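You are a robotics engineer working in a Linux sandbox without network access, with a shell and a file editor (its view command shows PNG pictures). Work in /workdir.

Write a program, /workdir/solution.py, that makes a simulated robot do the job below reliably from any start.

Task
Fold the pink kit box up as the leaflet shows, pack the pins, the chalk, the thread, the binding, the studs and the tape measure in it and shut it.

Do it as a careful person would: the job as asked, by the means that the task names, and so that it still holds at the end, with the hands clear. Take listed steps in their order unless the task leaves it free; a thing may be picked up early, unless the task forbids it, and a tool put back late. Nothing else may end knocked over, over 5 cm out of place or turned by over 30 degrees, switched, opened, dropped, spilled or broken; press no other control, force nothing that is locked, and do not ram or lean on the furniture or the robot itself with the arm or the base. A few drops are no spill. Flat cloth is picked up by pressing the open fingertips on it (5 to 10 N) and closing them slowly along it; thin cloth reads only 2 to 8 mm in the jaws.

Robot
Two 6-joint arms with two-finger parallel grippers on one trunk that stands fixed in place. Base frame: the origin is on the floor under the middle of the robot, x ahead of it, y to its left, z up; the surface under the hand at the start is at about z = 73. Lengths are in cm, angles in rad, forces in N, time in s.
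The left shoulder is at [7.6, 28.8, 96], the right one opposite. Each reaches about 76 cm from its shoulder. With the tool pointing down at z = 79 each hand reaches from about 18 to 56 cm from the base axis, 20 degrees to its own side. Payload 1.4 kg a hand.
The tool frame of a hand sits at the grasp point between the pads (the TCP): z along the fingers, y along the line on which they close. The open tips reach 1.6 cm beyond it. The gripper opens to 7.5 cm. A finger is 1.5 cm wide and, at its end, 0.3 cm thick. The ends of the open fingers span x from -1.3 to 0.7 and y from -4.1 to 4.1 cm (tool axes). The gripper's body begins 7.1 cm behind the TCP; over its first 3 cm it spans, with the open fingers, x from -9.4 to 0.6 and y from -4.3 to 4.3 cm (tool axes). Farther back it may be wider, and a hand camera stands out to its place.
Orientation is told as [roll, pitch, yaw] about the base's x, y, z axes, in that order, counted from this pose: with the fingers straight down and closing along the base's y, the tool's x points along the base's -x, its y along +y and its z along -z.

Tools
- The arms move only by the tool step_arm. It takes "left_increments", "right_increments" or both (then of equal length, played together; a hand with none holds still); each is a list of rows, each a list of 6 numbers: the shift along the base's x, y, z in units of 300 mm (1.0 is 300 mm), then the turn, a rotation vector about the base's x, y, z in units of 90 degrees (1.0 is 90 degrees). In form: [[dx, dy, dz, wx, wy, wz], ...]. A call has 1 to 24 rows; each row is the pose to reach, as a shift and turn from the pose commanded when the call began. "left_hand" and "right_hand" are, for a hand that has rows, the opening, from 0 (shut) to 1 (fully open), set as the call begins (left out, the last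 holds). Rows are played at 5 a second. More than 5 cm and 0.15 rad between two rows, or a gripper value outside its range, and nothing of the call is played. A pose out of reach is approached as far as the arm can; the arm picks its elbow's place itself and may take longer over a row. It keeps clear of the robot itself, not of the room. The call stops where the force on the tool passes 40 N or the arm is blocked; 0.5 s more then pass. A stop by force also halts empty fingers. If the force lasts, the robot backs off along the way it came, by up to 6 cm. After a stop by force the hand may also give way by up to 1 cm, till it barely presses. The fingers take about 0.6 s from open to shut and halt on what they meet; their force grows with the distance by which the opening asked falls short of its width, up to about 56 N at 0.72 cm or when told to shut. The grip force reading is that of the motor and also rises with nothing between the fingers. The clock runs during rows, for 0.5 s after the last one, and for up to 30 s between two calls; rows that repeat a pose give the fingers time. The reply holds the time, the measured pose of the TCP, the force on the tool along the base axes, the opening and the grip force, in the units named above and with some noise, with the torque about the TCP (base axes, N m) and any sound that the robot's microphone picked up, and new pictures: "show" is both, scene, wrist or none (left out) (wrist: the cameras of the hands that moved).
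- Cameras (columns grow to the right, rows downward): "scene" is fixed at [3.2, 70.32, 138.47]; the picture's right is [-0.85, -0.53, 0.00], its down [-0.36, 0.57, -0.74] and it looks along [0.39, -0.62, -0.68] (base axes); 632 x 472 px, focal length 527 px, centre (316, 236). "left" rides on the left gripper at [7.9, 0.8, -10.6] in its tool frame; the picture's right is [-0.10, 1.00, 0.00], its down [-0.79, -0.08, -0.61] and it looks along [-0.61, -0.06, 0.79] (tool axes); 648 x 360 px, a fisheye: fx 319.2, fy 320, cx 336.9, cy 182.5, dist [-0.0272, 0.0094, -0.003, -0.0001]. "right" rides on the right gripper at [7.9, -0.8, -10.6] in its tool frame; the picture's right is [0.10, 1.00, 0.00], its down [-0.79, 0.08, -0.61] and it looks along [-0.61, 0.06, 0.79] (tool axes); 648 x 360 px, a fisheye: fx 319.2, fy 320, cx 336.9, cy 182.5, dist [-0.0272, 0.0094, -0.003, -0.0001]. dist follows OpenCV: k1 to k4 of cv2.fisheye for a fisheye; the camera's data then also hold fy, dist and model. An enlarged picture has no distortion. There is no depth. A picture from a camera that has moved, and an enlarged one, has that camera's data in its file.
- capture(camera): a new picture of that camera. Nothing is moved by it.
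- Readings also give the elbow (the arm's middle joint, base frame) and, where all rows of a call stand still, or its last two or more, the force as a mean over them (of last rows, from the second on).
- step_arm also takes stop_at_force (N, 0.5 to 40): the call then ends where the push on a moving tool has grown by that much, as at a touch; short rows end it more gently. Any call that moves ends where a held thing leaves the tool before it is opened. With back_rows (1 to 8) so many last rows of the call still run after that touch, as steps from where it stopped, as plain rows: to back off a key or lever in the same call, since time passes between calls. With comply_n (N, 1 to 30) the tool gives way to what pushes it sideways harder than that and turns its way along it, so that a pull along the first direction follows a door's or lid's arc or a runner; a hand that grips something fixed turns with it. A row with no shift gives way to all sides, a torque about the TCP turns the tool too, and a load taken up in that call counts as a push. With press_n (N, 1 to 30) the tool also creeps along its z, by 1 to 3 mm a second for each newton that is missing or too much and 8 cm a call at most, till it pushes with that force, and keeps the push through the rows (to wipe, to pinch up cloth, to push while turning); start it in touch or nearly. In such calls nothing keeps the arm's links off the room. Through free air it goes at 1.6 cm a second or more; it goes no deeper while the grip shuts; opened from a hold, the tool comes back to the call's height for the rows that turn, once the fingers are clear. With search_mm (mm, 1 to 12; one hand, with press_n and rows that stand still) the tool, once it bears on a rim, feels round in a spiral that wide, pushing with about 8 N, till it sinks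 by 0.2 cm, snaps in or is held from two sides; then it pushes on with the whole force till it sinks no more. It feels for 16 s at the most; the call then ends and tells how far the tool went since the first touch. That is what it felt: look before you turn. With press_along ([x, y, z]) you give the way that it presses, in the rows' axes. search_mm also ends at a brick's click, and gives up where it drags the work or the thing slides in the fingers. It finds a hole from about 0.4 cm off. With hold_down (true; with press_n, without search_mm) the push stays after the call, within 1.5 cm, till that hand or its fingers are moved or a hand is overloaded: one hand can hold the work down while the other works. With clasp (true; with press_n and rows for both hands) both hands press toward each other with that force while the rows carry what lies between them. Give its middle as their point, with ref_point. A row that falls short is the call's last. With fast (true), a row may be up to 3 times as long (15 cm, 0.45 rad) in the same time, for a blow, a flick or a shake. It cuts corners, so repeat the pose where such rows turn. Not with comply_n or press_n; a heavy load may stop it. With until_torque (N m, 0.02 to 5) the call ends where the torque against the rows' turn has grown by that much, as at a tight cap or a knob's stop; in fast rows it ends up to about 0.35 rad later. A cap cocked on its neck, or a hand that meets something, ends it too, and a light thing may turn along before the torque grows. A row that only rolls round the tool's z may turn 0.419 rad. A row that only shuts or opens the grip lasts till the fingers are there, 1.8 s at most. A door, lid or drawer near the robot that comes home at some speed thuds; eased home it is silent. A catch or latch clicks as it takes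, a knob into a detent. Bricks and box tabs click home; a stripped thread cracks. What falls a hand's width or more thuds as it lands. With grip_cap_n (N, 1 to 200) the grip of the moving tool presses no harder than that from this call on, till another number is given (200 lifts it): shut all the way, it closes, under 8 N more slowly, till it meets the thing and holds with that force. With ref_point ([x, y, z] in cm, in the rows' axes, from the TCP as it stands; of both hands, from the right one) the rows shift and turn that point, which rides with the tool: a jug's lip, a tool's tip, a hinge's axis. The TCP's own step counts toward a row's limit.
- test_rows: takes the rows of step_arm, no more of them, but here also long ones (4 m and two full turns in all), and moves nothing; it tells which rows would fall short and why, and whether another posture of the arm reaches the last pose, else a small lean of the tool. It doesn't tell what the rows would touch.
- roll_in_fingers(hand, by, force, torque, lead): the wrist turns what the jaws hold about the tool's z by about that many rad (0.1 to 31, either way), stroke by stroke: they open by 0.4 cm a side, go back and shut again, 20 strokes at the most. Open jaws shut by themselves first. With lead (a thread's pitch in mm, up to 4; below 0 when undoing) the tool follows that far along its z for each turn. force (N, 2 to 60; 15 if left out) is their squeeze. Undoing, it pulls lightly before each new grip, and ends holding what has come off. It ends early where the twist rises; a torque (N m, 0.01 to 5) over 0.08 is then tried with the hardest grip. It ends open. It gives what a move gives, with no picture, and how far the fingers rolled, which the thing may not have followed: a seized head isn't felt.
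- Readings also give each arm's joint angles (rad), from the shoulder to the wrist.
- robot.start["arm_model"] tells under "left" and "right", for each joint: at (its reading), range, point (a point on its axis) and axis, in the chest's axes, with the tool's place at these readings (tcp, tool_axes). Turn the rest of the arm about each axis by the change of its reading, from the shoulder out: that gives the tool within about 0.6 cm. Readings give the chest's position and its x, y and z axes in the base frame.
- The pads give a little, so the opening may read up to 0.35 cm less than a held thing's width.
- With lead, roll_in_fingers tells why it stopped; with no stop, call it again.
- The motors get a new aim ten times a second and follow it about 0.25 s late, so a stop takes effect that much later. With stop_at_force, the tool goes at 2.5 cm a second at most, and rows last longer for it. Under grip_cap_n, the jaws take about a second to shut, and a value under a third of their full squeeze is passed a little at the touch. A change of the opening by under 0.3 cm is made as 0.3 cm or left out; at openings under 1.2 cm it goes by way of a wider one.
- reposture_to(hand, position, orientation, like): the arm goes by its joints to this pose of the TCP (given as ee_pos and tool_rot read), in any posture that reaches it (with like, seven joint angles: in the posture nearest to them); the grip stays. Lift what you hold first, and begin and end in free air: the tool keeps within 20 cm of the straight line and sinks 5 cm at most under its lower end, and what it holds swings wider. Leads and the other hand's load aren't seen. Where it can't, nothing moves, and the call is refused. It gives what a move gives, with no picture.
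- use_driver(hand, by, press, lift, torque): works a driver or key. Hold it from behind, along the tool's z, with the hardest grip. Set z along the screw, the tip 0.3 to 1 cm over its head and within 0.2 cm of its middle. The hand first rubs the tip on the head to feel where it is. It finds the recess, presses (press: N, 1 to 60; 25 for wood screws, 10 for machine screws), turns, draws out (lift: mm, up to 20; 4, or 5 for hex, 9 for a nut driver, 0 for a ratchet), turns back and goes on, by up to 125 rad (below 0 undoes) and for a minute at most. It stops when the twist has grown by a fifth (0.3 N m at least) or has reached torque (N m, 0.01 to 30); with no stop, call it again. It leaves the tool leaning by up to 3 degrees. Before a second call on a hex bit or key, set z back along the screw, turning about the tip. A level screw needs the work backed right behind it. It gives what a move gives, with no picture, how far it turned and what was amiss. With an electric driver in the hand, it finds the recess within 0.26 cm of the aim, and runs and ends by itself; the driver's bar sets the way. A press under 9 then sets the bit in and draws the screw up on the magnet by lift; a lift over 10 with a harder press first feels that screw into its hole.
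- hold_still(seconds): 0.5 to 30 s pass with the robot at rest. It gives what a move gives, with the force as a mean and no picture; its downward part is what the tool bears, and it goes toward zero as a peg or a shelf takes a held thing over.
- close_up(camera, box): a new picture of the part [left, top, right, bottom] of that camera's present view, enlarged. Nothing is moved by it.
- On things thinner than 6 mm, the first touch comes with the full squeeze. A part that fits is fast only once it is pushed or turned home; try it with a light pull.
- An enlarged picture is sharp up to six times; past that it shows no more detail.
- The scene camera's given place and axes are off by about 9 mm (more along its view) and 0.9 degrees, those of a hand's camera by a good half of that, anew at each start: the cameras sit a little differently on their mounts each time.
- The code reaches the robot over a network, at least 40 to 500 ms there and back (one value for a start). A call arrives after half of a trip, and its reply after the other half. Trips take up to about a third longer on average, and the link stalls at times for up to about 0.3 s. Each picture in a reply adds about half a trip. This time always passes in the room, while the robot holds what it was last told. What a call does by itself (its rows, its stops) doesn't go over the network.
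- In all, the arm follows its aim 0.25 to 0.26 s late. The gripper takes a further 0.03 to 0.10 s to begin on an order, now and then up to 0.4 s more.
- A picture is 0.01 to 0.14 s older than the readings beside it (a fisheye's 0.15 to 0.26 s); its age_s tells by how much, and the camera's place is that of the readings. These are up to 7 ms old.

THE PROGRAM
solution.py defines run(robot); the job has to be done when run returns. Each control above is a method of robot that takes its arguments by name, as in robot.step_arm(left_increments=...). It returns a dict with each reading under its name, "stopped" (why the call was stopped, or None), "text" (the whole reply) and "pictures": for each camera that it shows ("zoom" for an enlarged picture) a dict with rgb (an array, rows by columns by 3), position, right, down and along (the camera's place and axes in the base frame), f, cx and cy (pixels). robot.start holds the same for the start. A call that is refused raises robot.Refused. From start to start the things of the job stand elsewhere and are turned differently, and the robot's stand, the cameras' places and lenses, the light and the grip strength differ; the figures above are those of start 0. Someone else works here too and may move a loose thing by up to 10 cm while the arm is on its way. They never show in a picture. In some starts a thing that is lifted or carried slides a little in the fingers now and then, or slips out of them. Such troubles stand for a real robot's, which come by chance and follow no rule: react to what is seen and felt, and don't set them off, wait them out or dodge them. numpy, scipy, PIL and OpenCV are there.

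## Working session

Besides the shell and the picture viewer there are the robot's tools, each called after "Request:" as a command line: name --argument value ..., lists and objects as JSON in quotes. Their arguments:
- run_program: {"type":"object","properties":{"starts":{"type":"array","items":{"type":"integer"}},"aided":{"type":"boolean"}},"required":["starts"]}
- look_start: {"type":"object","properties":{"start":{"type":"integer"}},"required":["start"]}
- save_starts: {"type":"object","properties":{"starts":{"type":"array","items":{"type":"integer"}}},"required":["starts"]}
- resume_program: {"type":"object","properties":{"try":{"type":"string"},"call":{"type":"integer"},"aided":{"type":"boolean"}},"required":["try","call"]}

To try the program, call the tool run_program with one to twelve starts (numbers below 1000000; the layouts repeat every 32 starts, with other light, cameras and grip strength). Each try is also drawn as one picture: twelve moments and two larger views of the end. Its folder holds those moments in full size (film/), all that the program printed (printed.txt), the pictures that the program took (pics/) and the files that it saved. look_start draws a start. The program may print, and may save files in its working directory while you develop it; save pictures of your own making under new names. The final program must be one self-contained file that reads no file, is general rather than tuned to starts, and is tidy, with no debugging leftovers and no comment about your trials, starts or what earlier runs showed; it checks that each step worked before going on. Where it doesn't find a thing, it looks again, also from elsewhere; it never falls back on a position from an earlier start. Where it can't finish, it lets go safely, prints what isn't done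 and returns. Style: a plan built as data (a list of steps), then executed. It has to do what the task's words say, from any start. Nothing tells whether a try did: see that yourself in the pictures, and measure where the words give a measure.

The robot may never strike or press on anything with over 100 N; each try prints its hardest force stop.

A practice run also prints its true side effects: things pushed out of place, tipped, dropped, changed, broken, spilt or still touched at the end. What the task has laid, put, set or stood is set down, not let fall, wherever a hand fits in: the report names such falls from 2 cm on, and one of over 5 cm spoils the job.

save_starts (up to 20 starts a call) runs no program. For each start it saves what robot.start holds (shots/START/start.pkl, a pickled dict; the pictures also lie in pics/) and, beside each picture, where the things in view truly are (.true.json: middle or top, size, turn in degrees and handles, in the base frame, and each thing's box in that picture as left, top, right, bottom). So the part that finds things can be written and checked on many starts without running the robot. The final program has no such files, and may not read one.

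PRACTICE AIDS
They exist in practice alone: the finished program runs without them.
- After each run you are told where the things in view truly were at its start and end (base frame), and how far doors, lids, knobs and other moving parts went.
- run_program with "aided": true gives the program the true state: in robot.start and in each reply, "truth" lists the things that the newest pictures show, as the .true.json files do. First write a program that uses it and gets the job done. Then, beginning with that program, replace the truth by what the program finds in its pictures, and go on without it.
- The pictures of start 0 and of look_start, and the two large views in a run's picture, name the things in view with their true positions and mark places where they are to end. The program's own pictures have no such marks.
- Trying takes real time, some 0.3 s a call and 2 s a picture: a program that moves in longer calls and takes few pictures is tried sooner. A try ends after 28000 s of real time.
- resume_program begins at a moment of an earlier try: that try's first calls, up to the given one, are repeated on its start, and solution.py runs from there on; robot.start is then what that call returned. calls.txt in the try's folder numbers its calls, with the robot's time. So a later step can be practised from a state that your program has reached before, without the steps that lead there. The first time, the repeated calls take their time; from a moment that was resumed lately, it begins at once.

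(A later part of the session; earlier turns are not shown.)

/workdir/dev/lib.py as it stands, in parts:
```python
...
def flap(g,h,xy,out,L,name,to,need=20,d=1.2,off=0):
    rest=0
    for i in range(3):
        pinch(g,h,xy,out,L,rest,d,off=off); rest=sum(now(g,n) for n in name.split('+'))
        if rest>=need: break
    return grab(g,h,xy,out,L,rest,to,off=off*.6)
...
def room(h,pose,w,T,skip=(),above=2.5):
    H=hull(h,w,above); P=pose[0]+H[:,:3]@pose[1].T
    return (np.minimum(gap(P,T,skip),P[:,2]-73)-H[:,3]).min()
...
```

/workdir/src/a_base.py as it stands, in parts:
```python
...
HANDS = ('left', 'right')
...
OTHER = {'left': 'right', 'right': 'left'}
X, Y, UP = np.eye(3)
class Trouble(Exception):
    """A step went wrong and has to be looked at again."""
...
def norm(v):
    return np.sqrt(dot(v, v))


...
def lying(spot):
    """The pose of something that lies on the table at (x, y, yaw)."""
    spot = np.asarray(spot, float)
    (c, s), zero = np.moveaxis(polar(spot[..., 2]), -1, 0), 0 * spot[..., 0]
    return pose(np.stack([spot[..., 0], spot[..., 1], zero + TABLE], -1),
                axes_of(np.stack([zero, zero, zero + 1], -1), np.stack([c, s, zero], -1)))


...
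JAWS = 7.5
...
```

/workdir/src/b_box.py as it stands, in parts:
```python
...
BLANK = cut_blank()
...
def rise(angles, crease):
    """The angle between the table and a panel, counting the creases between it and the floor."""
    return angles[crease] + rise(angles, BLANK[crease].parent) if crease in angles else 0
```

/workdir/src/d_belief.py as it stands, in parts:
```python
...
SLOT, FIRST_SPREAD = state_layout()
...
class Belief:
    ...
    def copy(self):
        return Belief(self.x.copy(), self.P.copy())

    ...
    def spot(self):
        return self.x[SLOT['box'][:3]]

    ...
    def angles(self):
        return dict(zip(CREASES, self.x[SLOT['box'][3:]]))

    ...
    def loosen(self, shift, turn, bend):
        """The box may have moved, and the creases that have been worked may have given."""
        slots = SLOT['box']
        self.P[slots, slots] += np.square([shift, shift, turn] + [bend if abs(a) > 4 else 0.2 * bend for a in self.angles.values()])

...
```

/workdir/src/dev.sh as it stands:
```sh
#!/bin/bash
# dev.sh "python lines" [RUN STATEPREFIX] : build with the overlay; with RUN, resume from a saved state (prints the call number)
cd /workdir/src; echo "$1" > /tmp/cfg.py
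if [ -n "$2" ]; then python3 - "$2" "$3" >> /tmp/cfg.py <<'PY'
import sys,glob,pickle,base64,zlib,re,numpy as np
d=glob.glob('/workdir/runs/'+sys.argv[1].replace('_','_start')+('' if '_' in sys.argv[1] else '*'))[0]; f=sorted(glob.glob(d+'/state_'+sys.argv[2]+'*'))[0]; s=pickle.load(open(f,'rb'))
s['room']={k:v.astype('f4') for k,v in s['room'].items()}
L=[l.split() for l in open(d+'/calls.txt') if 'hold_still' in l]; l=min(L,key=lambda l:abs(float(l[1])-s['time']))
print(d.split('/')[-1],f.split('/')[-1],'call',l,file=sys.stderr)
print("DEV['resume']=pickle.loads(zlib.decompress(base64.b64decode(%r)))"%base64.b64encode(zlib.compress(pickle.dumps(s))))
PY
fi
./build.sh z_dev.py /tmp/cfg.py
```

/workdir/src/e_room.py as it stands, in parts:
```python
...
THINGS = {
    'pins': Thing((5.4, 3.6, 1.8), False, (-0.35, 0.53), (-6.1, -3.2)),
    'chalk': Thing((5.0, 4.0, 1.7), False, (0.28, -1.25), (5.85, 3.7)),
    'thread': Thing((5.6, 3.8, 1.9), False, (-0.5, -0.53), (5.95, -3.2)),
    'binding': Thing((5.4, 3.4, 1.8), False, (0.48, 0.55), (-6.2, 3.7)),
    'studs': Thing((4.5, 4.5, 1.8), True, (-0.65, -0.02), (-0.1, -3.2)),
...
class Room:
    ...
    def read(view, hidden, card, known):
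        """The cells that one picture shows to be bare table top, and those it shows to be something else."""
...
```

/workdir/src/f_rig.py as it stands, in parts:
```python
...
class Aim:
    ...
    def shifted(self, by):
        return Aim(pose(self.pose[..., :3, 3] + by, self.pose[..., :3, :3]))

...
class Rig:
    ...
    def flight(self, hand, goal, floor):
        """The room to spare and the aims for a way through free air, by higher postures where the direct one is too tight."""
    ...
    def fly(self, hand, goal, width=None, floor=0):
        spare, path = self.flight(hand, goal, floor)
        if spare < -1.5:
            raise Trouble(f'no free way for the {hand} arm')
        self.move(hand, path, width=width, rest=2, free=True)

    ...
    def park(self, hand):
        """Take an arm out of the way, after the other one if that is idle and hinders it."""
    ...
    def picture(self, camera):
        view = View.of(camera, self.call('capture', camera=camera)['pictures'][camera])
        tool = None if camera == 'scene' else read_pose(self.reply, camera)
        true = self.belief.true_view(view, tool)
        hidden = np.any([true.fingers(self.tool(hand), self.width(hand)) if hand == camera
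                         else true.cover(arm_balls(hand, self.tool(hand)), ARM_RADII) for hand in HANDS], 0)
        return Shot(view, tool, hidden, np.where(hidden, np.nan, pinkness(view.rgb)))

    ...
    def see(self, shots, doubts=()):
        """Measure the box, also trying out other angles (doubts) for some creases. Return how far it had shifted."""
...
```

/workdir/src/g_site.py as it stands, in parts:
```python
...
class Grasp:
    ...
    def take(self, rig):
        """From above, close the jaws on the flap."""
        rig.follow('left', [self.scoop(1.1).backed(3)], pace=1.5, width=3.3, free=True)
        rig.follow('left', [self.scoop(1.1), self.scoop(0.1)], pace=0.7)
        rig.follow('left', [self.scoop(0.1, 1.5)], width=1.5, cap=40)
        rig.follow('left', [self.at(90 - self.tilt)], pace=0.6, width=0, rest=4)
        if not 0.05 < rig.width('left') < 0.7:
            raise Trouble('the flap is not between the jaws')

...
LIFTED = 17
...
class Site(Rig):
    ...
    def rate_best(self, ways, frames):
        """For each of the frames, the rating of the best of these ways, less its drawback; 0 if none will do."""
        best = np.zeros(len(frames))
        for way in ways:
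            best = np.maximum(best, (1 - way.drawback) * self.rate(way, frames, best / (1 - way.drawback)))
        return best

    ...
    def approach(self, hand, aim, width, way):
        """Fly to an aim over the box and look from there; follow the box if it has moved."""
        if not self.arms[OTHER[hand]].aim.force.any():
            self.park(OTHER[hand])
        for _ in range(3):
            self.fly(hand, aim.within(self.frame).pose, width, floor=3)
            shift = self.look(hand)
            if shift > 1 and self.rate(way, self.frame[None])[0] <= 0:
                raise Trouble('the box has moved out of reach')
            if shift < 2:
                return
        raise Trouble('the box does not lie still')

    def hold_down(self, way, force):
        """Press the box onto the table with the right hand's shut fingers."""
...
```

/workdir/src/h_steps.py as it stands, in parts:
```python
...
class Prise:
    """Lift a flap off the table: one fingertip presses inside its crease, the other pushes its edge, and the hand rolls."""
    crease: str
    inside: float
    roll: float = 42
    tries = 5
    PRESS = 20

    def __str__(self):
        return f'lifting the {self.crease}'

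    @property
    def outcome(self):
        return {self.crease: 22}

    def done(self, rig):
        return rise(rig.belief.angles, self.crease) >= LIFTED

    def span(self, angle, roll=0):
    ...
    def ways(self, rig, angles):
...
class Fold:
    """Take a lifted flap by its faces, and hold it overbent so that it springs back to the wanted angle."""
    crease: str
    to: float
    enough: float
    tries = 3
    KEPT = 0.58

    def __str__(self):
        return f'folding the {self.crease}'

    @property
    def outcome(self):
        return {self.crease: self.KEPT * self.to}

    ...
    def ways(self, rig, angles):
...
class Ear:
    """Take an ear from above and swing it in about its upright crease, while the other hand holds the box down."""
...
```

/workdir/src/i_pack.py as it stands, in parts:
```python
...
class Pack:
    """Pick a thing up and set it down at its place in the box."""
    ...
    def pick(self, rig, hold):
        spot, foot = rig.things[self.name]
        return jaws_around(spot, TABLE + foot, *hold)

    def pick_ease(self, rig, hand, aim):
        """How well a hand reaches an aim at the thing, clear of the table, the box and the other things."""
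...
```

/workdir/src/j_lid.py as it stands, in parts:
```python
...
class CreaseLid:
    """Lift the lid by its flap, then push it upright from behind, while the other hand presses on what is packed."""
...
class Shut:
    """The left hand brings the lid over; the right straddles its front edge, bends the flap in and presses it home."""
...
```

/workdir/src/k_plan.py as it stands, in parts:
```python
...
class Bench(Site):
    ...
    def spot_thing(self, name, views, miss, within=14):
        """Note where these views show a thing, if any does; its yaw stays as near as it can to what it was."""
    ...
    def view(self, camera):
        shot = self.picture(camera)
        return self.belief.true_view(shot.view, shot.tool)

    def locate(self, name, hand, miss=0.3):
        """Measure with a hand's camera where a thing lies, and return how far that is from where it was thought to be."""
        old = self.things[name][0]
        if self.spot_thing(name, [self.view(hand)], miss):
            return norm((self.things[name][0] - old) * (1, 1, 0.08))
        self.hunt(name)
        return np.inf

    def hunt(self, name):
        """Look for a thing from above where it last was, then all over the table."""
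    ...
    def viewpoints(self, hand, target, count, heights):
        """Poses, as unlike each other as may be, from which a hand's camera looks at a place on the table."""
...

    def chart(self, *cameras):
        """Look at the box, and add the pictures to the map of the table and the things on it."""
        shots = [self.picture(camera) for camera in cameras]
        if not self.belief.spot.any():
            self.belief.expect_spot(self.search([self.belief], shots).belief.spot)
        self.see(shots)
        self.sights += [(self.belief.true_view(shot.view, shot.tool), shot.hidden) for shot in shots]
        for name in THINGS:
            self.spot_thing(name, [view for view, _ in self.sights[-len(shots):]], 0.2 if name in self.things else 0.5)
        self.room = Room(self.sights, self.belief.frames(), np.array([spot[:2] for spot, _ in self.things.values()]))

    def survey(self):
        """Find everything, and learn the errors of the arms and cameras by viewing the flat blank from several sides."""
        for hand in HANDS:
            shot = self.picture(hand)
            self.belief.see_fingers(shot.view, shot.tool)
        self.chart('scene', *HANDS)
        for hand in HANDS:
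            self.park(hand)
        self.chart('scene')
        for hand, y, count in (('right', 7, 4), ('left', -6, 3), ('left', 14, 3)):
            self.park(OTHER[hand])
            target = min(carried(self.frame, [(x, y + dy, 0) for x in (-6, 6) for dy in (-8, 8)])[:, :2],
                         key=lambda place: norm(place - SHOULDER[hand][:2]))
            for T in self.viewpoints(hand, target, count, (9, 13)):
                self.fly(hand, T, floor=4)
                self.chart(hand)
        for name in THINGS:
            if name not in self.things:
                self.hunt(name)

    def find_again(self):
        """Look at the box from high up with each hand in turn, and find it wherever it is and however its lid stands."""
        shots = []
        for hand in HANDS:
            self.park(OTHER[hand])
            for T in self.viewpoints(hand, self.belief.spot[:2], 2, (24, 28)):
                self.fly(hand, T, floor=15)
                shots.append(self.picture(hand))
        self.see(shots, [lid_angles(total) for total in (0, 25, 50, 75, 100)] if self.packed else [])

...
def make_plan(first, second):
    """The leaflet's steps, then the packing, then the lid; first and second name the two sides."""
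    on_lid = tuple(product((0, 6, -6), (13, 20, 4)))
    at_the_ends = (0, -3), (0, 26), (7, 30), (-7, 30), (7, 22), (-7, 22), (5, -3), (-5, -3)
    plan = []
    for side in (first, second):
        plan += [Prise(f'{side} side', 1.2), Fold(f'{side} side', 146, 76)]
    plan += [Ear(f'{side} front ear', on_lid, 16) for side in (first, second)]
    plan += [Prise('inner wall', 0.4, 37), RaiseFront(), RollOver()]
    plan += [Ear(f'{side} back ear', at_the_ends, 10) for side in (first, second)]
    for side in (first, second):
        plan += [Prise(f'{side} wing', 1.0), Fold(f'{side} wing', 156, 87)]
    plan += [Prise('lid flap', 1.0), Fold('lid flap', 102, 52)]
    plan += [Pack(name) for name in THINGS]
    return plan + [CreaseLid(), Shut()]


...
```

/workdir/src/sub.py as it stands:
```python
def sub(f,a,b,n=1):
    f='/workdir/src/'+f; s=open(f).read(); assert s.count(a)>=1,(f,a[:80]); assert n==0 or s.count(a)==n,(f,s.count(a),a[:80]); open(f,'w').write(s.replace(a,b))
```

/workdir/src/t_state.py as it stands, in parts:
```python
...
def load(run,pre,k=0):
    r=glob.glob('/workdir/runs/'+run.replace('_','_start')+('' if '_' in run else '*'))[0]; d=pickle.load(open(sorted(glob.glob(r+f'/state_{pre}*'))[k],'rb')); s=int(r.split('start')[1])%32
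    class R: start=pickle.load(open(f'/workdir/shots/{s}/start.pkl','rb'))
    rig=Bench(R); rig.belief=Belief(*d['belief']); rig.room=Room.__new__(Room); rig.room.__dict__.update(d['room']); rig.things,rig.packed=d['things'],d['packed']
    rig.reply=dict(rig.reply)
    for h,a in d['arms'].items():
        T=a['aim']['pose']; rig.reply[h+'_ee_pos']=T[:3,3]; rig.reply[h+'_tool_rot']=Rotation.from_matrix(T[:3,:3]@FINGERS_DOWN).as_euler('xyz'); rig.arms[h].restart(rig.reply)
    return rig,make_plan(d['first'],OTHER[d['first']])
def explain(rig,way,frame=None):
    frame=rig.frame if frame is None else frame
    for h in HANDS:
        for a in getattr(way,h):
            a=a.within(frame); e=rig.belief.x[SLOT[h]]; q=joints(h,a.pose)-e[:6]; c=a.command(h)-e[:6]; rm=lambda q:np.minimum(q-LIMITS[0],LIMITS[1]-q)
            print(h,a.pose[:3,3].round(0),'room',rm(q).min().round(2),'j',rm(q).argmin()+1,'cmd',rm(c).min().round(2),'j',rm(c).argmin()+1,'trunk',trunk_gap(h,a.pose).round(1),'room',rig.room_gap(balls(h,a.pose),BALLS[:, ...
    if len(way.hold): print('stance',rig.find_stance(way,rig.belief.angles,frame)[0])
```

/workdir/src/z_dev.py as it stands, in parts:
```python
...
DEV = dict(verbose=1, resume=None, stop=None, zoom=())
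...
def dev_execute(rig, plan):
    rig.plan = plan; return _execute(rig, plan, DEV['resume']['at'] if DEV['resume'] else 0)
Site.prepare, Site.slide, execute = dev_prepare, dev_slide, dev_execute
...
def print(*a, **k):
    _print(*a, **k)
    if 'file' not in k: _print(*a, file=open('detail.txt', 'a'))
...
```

```bash
cd /workdir/src; python3 - <<'E'
exec(open('sub.py').read())
sub('k_plan.py','''    def locate(self, name, hand, miss=0.3):
        """Measure with a hand's camera where a thing lies, and return how far that is from where it was thought to be."""
        old = self.things[name][0]
        if self.spot_thing(name, [self.view(hand)], miss):
            return norm((self.things[name][0] - old) * (1, 1, 0.08))
        self.hunt(name)
        return np.inf
''','''    def locate(self, name, hand, miss=0.3):
        """Measure where a thing lies, and return whether the hand's camera shows it from where it is."""
        if self.spot_thing(name, [self.view(hand)], miss):
            return True
        self.hunt(name)
        return False
''')
sub('k_plan.py','''            self.park(OTHER[hand])
            for T in self.viewpoints(hand, np.array(target), 1, (15,)):
                self.fly(hand, T, JAWS, floor=5)
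                if self.spot''','''            for _ in self.tour(hand, np.array(target), 1, (15,), 5):
                if self.spot''')
sub('k_plan.py','''    def chart(self, *cameras):''','''    def tour(self, hand, target, count, heights, floor):
        """Stop with the open hand at each viewpoint to which there is a free way."""
        self.park(OTHER[hand])
        for T in self.viewpoints(hand, target, count, heights):
            if self.flight(hand, T, floor)[0] > -1:
                self.fly(hand, T, JAWS, floor)
                yield

    def chart(self, *cameras):''')
sub('k_plan.py','''            self.park(OTHER[hand])
            target = min(''','''            target = min(''')
sub('k_plan.py','''            for T in self.viewpoints(hand, target, count, (9, 13)):
                self.fly(hand, T, floor=4)
                self.chart(hand)''','''            for _ in self.tour(hand, target, count, (9, 13), 4):
                self.chart(hand)''')
sub('k_plan.py','''        shots = []
        for hand in HANDS:
            self.park(OTHER[hand])
            for T in self.viewpoints(hand, self.belief.spot[:2], 2, (24, 28)):
                self.fly(hand, T, floor=15)
                shots.append(self.picture(hand))
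        self.see(shots,''','''        shots = [self.picture(hand) for hand in HANDS for _ in self.tour(hand, self.belief.spot[:2], 2, (24, 28), 15)]
        self.park('right')
        self.see(shots + [self.picture('scene')],''')
sub('i_pack.py','''        for _ in range(3):
            rig.park(OTHER[hand])
            rig.fly(hand, self.pick(rig, hold).shifted(self.CARRY * UP).pose, min(JAWS, THINGS[self.name].size[1] + 2.6), floor=3)
            shift = rig.locate(self.name, hand)
            if self.pick_ease(rig, hand, self.pick(rig, hold)) <= 0:
                raise Trouble(f'the {self.name} lay elsewhere')
            if shift < 2:
                return self.pick(rig, hold)
        raise Trouble(f'the {self.name} is not to be made out from above')
''','''        def go_over():
            rig.park(OTHER[hand])
            rig.fly(hand, self.pick(rig, hold).shifted(self.CARRY * UP).pose, min(JAWS, THINGS[self.name].size[1] + 2.6), floor=3)

        for _ in range(3):
            go_over()
            old = rig.things[self.name][0]
            in_view = rig.locate(self.name, hand)
            if self.pick_ease(rig, hand, self.pick(rig, hold)) <= 0:
                raise Trouble(f'the {self.name} lay elsewhere')
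            if norm((rig.things[self.name][0] - old) * (1, 1, 0.08)) < 2:
                if not in_view:
                    go_over()
                return self.pick(rig, hold)
        raise Trouble(f'the {self.name} does not lie still')
''')
sub('h_steps.py',"""        return rise(rig.belief.angles, self.crease) >= LIFTED
""","""        return rise(rig.belief.angles, self.crease) >= np.degrees(np.arcsin(self.GAP / BLANK[self.crease].length))
""")
sub('h_steps.py',"""    tries = 5
    PRESS = 20
""","""    tries = 8
    PRESS = 20
    GAP = 1.42
""")
sub('h_steps.py',"""        return {self.crease: 22}""","""        return {self.crease: 24}""")
sub('h_steps.py',"""    tries = 3
    KEPT = 0.58""","""    tries = 5
    KEPT = 0.58""")
sub('h_steps.py',"""    tries = 3
    outcome = {'front wall': 49""","""    tries = 5
    outcome = {'front wall': 49""")
sub('g_site.py','''        """From above, close the jaws on the flap."""
''','''        """From above, close the jaws on the flap."""
        if self.overlap < 0.4:
            raise Trouble('the flap lies too flat')
''')
sub('d_belief.py','''        slots = SLOT['box']
        self.P[slots, slots] += np.square([shift, shift, turn] + [bend if abs(a) > 4 else 0.2 * bend for a in self.angles.values()])''',
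'''        gives = [0.2 if abs(angle) <= 4 else 2 if 'back ear' in crease else 1 for crease, angle in self.angles.items()]
        self.P[SLOT['box'], SLOT['box']] += np.square([shift, shift, turn, *bend * np.array(gives)])''')
sub('k_plan.py',"""    plan += [Ear(f'{side} back ear', at_the_ends, 10) for side in (first, second)]
""","""    back_ears = [Ear(f'{side} back ear', at_the_ends, 10) for side in (first, second)]
    plan += back_ears
""")
sub('k_plan.py',"""    plan += [Pack(name) for name in THINGS]
""","""    # The back ears are checked once more, for one that has been brushed outward pins the back wall down.
    plan += back_ears + [Pack(name) for name in THINGS]
""")
E
grep -n "LIFTED\|lenience" *.py | grep -v "^t_"
```

```text
g_site.py:104:LIFTED = 17
g_site.py:130:    def lenience(self, step):
g_site.py:261:            if grasp.rest > LIFTED and body_gap(grasp.at(90).pose, angles, CARD, [side]) > 0.6:
h_steps.py:100:        return rig.belief.angles[self.crease] >= self.enough - rig.lenience(self)
h_steps.py:145:        return rig.belief.angles[self.crease] >= self.ENOUGH - rig.lenience(self)
```

```bash
cd /workdir/src; python3 - <<'E'
exec(open('sub.py').read())
sub('k_plan.py',"""    back_ears = [Ear(f'{side} back ear', at_the_ends, 10) for side in (first, second)]
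    plan += back_ears
""","""    plan += [Ear(f'{side} back ear', at_the_ends + on_flap, 10) for side in (first, second)]
""")
sub('k_plan.py',"""    plan += back_ears + [Pack(name) for name in THINGS]
""","""    plan += [Ear(f'{side} back ear', at_the_ends, 10) for side in (first, second)]
    plan += [Pack(name) for name in THINGS]
""")
sub('k_plan.py',"""    at_the_ends = (0, -3), (0, 26), (7, 30), (-7, 30), (7, 22), (-7, 22), (5, -3), (-5, -3)
""","""    at_the_ends, on_flap = ((0, -3), (0, 26), (7, 22), (-7, 22), (5, -3), (-5, -3)), ((7, 30), (-7, 30))
""")
sub('z_dev.py',"DEV['resume']['at'] if DEV['resume'] else 0","DEV.get('at', DEV['resume']['at']) if DEV['resume'] else 0")
E
./dev.sh "DEV.update()"; cd ..; ./det 084_72 1330 1600 | cut -c1-150 | tail -22
cat > /tmp/f6.py <<'E'
exec(open('/tmp/f4.py').read().split("if __name__")[0])
rig,plan=load('084_72','23'); print(rig.belief.spot)
r=rig.room; tall0=r.to_tall.copy(); b0=r.to_board.copy()
xs,ys,ws=np.arange(24,46,1.),np.arange(-10,32,1.),np.arange(-24,40,4.)
G=np.stack(np.meshgrid(xs,ys,ws,indexing='ij'),-1); F=lying(G.reshape(-1,3))
r.to_tall=tall0*0+50; r.to_board=b0*0+50
for name,step in (('crease',CreaseLid()),('shut',Shut())):
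  R=rig.rate_best(step.ways(rig,rig.belief.angles),F).reshape(G.shape[:3]); print(name)
  print('   y',' '.join(f'{y:3.0f}' for y in ys[::2]))
  for i,x in list(enumerate(xs))[::2]: print(f'x{x:3.0f}',' '.join(f'{R[i,j].max():3.1f}' if R[i,j].max()>0 else '  .' for j in range(0,len(ys),2)),'  yaw',ws[R[i].max(0)>.3][[0,-1]] if R[i].max()>.3 else '')
E
python3 /tmp/f6.py
```

```text
2474 ../solution.py
1349 thing binding True [0.03] [1. -0.1 0.7] [-6.3 3.6 90.9]
1351 == 21 packing the studs ('right', (0, 300, 0)) 2.0
1355 thing studs True [0.04] [1. -0.1 0. ] 
1368 see r 0.99 (34,-3,3) e[1. 0.1 0.8]
1375 see r 0.99 (34,-3,3) e[1. 0. 0.7]
1375 thing studs True [0.09] [1. -0. 0.] [-0.3 -3.1 14.2]
1376 == 22 packing the tape measure ('right', (0, 300, 0)) 2.0
1381 thing tape measure True [0.11] [1.1 -0.3 0. ] 
1383 thing tape measure True [0.15] [1.2 -0.4 0. ] 
1396 see r 0.98 (34,-3,3) e[1. 0. 0.7]
1403 see r 1.00 (34,-3,3) e[1. 0. 0.7]
1403 thing tape measure True [0.19] [0.8 -0.2 0. ] [-0.4 3.7 10. ]
While raising the back wall: there is no place at which it can be done
1468 see llrr 0.82 (34,-3,3) e[0.9 0. 0.7] l=-1/-0? lf=60/58? rw=94/93?
1473 slide ('right side', -10) [34.4 -3.5 2.7] [30.4 10.5 2.7]
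1492 see l 0.95 (34,-3,3) e[0.9 0. 0.5]
1508 see ls 0.97 (31,11,3) e[0.8 0.1 -0. ]
1510 == 23 raising the back wall ([0, 0], 1, 0) 0.8
1520 see r 0.91 (31,11,3) e[0.8 0.2 -0. ]
1530 see l 0.97 (31,11,3) e[0.9 0.1 -0. ]
1563 see ls 0.93 (30,11,3) e[0.8 -0.2 0.1] bw=22/0? l=3/-0
1599 see rs 0.92 (30,11,3) e[0.7 0. 0.2] bw=45/0? l=12/12
[34.46 -3.48  2.68]
crease
   y -10  -8  -6  -4  -2   0   2   4   6   8  10  12  14  16  18  20  22  24  26  28  30
x 24   .   .   .   .   .   .   .   .   .   .   .   .   .   .   .   .   .   .   .   .   .   yaw 
x 26   .   .   .   .   .   .   .   .   .   .   .   .   .   .   .   .   .   .   .   .   .   yaw 
x 28   .   .   .   .   .   .   .   .   .   .   .   .   .   .   .   .   .   .   .   .   .   yaw 
x 30   .   .   .   .   .   .   .   .   .   .   .   .   .   .   .   .   .   .   .   .   .   yaw 
x 32   .   .   .   .   .   .   .   .   .   .   .   .   .   .   .   .   .   .   .   .   .   yaw 
x 34   .   .   .   .   .   .   .   .   .   .   .   .   .   .   .   .   .   .   .   .   .   yaw 
x 36   .   .   .   .   .   .   .   .   .   .   .   .   .   .   .   .   .   .   .   .   .   yaw 
x 38   .   .   .   .   .   .   .   .   .   .   .   .   .   .   .   .   .   .   .   .   .   yaw 
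x 40   .   .   .   .   .   .   .   .   .   .   .   .   .   .   .   .   .   .   .   .   .   yaw 
x 42   .   .   .   .   .   .   .   .   .   .   .   .   .   .   .   .   .   .   .   .   .   yaw 
x 44   .   .   .   .   .   .   .   .   .   .   .   .   .   .   .   .   .   .   .   .   .   yaw 
shut
   y -10  -8  -6  -4  -2   0   2   4   6   8  10  12  14  16  18  20  22  24  26  28  30
x 24   .   .   .   .   .   .   .   .   .   .   .   .   .   .   .   .   .   .   .   .   .   yaw 
x 26   .   .   .   .   .   .   .   .   .   .   .   .   .   .   .   .   .   .   .   .   .   yaw 
x 28 0.9 0.9 0.9 0.9 0.9 0.9 1.0 1.0 1.0 1.0 0.7 0.1   .   .   .   .   .   .   .   .   .   yaw [-4.  0.]
x 30 2.0 2.0 2.0 2.0 2.0 2.0 2.0 2.0 1.7 1.1 1.0 0.6   .   .   .   .   .   .   .   .   .   yaw [-8.  4.]
x 32 2.0 2.0 2.0 2.0 2.0 2.0 2.0 2.0 2.0 1.6 1.0 1.0 0.4   .   .   .   .   .   .   .   .   yaw [-16.   8.]
x 34 2.0 2.0 2.0 2.0 2.0 2.0 2.0 2.0 2.0 2.0 1.6 1.0 1.0   .   .   .   .   .   .   .   .   yaw [-16.  12.]
x 36 2.0 2.0 2.0 2.0 2.0 2.0 2.0 2.0 2.0 2.0 2.0 1.6 0.4   .   .   .   .   .   .   .   .   yaw [-16.  16.]
x 38 2.0 2.0 2.0 2.0 2.0 2.0 2.0 2.0 2.0 2.0 1.8 0.6   .   .   .   .   .   .   .   .   .   yaw [-12.  20.]
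x 40 2.0 2.0 2.0 2.0 2.0 2.0 2.0 2.0 2.0 1.8 1.1   .   .   .   .   .   .   .   .   .   .   yaw [-12.  24.]
x 42 2.0 2.0 2.0 2.0 2.0 2.0 2.0 2.0 1.6 0.6   .   .   .   .   .   .   .   .   .   .   .   yaw [-8. 20.]
x 44 2.0 2.0 2.0 2.0 2.0 2.0 2.0 1.6 0.8   .   .   .   .   .   .   .   .   .   .   .   .   yaw [-8. 16.]
```

```bash
cd /workdir; cat > /tmp/f7.py <<'E'
exec(open('/tmp/f4.py').read().split("if __name__")[0])
for k in (0,1):
  rig,plan=load('084_72','23',k); print({n:round(a) for n,a in rig.belief.angles.items() if 'lid' in n})
  rig.room.to_tall=rig.room.to_tall*0+50; rig.room.to_board=rig.room.to_board*0+50
  w=CreaseLid().ways(rig,rig.belief.angles)[0]
  if k==0: explain(rig,w,lying((32,8,3)))
xs,ys,ws=np.arange(24,46,1.),np.arange(-10,32,1.),np.arange(-24,40,4.)
G=np.stack(np.meshgrid(xs,ys,ws,indexing='ij'),-1); F=lying(G.reshape(-1,3))
for lf in (50,58,66):
  R=rig.rate_best(CreaseLid().ways(rig,{**rig.belief.angles,'lid flap':lf}),F).reshape(G.shape[:3]); print(lf)
  print('   y',' '.join(f'{y:3.0f}' for y in ys[::2]))
  for i,x in list(enumerate(xs))[4::2]: print(f'x{x:3.0f}',' '.join(f'{R[i,j].max():3.1f}' if R[i,j].max()>0 else '  .' for j in range(0,len(ys),2)),'  yaw',ws[R[i].max(0)>.3][[0,-1]] if R[i].max()>.3 else '')
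E
python3 /tmp/f7.py
```

```text
{'lid': 3, 'lid flap': 114}
left [30. 37. 86.] room 0.15 j 4 cmd 0.15 j 4 trunk 8.1 room 45.5 lean 0.0
left [31. 28. 79.] room 0.67 j 5 cmd 0.67 j 5 trunk 4.2 room 45.5 lean 0.0
left [31. 18. 82.] room 0.6 j 5 cmd 0.6 j 5 trunk 5.5 room 45.5 lean 0.4
left [32. 15. 80.] room 0.77 j 3 cmd 0.76 j 3 trunk 5.8 room 45.5 lean 0.8
left [31. 34. 82.] room 0.81 j 4 cmd 0.81 j 4 trunk 7.7 room 45.5 lean 0.0
left [31. 34. 76.] room 0.8 j 3 cmd 0.8 j 3 trunk 4.9 room 45.5 lean 0.0
left [31. 36. 76.] room 0.81 j 3 cmd 0.81 j 3 trunk 4.9 room 45.5 lean 0.4
left [30. 38. 76.] room 0.91 j 4 cmd 0.91 j 4 trunk 4.4 room 45.5 lean 0.0
left [32. 12. 89.] room 0.8 j 4 cmd 0.8 j 4 trunk 12.0 room 45.5 lean 0.0
left [31. 33. 92.] room 0.3 j 4 cmd 0.3 j 4 trunk 9.2 room 45.5 lean 0.0
left [31. 22. 91.] room -0.83 j 4 cmd -0.83 j 4 trunk 7.1 room 45.5 lean 0.0
right [34. -3. 83.] room 0.74 j 5 cmd 0.74 j 5 trunk 8.9 room 45.5 lean 0.0
right [34. -2. 78.] room 0.76 j 5 cmd 0.76 j 5 trunk 7.8 room 45.5 lean 0.0
right [33.  2. 89.] room 0.54 j 4 cmd 0.54 j 4 trunk 15.7 room 45.5 lean 0.0
right [33.  2. 83.] room 1.03 j 5 cmd 1.03 j 5 trunk 9.9 room 45.5 lean 0.0
right [33.  1. 79.] room 0.59 j 4 cmd 0.59 j 4 trunk 8.7 room 45.5 lean 0.0
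right [32.  4. 84.] room 0.99 j 4 cmd 0.99 j 4 trunk 9.6 room 45.5 lean 0.0
right [32.  4. 77.] room 1.16 j 5 cmd 1.17 j 4 trunk 6.4 room 45.5 lean 4.7
{'lid': -1, 'lid flap': 60}
50
   y -10  -8  -6  -4  -2   0   2   4   6   8  10  12  14  16  18  20  22  24  26  28  30
x 28   .   .   .   .   . 0.1 0.1 0.1 0.1 0.1 0.1 0.1   .   .   .   .   .   .   .   .   .   yaw 
x 30   .   .   .   . 0.0 0.3 0.7 1.0 1.1 1.1 1.0 0.6   .   .   .   .   .   .   .   .   .   yaw [-8.  4.]
x 32   .   .   .   . 0.1 0.4 0.6 0.8 1.0 1.1 1.0 1.0 0.4   .   .   .   .   .   .   .   .   yaw [-12.   8.]
x 34   .   .   .   .   . 0.1 0.4 0.6 0.8 1.0 1.1 0.9 1.0   .   .   .   .   .   .   .   .   yaw [-8. 12.]
x 36   .   .   .   .   .   . 0.1 0.4 0.6 0.8 0.9 1.0 0.4   .   .   .   .   .   .   .   .   yaw [-4. 16.]
x 38   .   .   .   .   .   .   . 0.1 0.3 0.5 0.7 0.6   .   .   .   .   .   .   .   .   .   yaw [ 0. 12.]
x 40   .   .   .   .   .   .   .   .   . 0.2 0.4   .   .   .   .   .   .   .   .   .   .   yaw [4. 8.]
x 42   .   .   .   .   .   .   .   .   .   .   .   .   .   .   .   .   .   .   .   .   .   yaw 
x 44   .   .   .   .   .   .   .   .   .   .   .   .   .   .   .   .   .   .   .   .   .   yaw 
58
   y -10  -8  -6  -4  -2   0   2   4   6   8  10  12  14  16  18  20  22  24  26  28  30
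x 28   .   .   .   .   .   .   .   . 0.1 0.1 0.1 0.1   .   .   .   .   .   .   .   .   .   yaw 
x 30   .   .   .   .   .   . 0.1 0.4 0.5 0.7 0.8 0.6   .   .   .   .   .   .   .   .   .   yaw [-8.  4.]
x 32   .   .   .   .   .   . 0.0 0.3 0.4 0.6 0.7 0.8 0.4   .   .   .   .   .   .   .   .   yaw [-4.  8.]
x 34   .   .   .   .   .   .   . 0.1 0.3 0.4 0.6 0.7 0.8   .   .   .   .   .   .   .   .   yaw [ 0. 12.]
x 36   .   .   .   .   .   .   .   . 0.0 0.2 0.4 0.5 0.4   .   .   .   .   .   .   .   .   yaw [ 4. 12.]
x 38   .   .   .   .   .   .   .   .   .   . 0.1 0.2   .   .   .   .   .   .   .   .   .   yaw 
x 40   .   .   .   .   .   .   .   .   .   .   .   .   .   .   .   .   .   .   .   .   .   yaw 
x 42   .   .   .   .   .   .   .   .   .   .   .   .   .   .   .   .   .   .   .   .   .   yaw 
x 44   .   .   .   .   .   .   .   .   .   .   .   .   .   .   .   .   .   .   .   .   .   yaw 
66
   y -10  -8  -6  -4  -2   0   2   4   6   8  10  12  14  16  18  20  22  24  26  28  30
x 28   .   .   .   .   .   .   .   .   .   . 0.1 0.1   .   .   .   .   .   .   .   .   .   yaw 
x 30   .   .   .   .   .   .   .   .   . 0.1 0.3 0.4   .   .   .   .   .   .   .   .   .   yaw [4. 4.]
x 32   .   .   .   .   .   .   .   .   . 0.0 0.2 0.3 0.4   .   .   .   .   .   .   .   .   yaw [4. 8.]
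x 34   .   .   .   .   .   .   .   .   .   . 0.0 0.2 0.3   .   .   .   .   .   .   .   .   yaw 
x 36   .   .   .   .   .   .   .   .   .   .   .   . 0.1   .   .   .   .   .   .   .   .   yaw 
x 38   .   .   .   .   .   .   .   .   .   .   .   .   .   .   .   .   .   .   .   .   .   yaw 
x 40   .   .   .   .   .   .   .   .   .   .   .   .   .   .   .   .   .   .   .   .   .   yaw 
x 42   .   .   .   .   .   .   .   .   .   .   .   .   .   .   .   .   .   .   .   .   .   yaw 
x 44   .   .   .   .   .   .   .   .   .   .   .   .   .   .   .   .   .   .   .   .   .   yaw 
```

```bash
cd /workdir; ./det 084_72 | grep -E "lf=|MENDED" | cut -c1-150; for r in 084_67 084_71 084_42 084_43 084_45 084_46 079_35 079_37 079_38 079_39 079_40 079_41; do echo $r; ./det $r | grep -E "MENDED" | cut -c1-150; done
```

```text
66 see l 0.83 MENDED !fw2/11 !rfe5/12 (37,25,17) e[0.8 0.1 0.6]
1150 see l 0.92 (34,-3,3) e[0.8 0.1 -0.1] lf=24/25
1196 see ls 0.83 MENDED !rw5/16 (35,-4,3) e[1. -0.2 1. ] lf=112/58
1468 see llrr 0.82 (34,-3,3) e[0.9 0. 0.7] l=-1/-0? lf=60/58? rw=94/93?
1608 see r 0.98 (30,11,3) e[0.7 0.1 0.1] lf=56/58
1677 see rls 0.99 (31,12,4) e[0.8 -0. -0.2] l=91/94 lf=86/86
084_67
61 see l 0.84 MENDED (36,22,-51) e[0.4 -0.2 -0.9] lfe=11/-0
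449 see lr 0.97 MENDED (46,27,-151) e[0.6 -0.2 -0.9] lfe=86/86
084_71
119 see ls 0.88 MENDED !bw1/11 (33,27,-65) e[-0.5 0.6 1. ] ls=49/0
126 see l 0.87 MENDED !bw1/11 (33,27,-65) e[-0.4 0.5 1.2] ls=4/0
084_42
492 see ls 0.83 MENDED !l5/11 (38,33,-176) e[0.5 0.3 0.2] lfe=85/85
084_43
249 see l 0.89 MENDED (41,19,-90) e[-0.3 -0. 0.1] ls=30/20 lbe=102/0
301 see ls 0.94 MENDED (41,19,-90) e[-0.5 -0. 0.2] ls=87/85 lfe=-4/-1 lbe=-1/-1
1959 see llrr 0.93 MENDED (35,14,10) e[-0.1 0.1 0.1] l=89/95 lf=65/85
084_45
1322 see ls 0.87 MENDED !rw5/16 (39,4,11) e[0.2 0.2 1.6] lf=51/58
084_46
079_35
1728 see ls 0.85 MENDED !rw8/28 (36,13,6) e[0.6 -0.7 -0.5] fw=94/90? lf=112/58
079_37
1622 see l 0.95 MENDED (33,6,-1) e[1.2 0.3 0.3]
1930 see llrr 0.85 MENDED !bw19/40 !lbe2/11 (35,14,11) e[1.3 0.5 0.6] bw=52/46 l=31/38 lf=52/50 lw=74/94
079_38
42 see r 0.71 MENDED !bw1/12 (34,22,-94) e[0.5 0.6 0.4]
568 see llrr 0.83 MENDED !bw6/14 !l6/13 (40,21,-16) e[0.6 0.5 0.9] rfe=87/86
079_39
139 see ls 0.84 MENDED !bw7/15 !rbe13/31 (33,24,-66) e[-0.1 0.5 0.2]
459 see lr 0.94 MENDED (33,27,-106) e[0. 0.6 0.3] lfe=86/86
922 see llrr 0.92 MENDED (41,27,176) e[-0. 0.6 0.5] lbe=5/5?
079_40
1023 see ll 0.92 MENDED (59,46,124) e[0.5 0.8 0.9] rw=79/78
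079_41
509 see lr 0.92 MENDED (37,25,175) e[-0.1 0.2 0.1] lfe=86/85
766 see lr 0.84 MENDED (39,31,-175) e[-0. 0.2 0.1] fw=50/51
```

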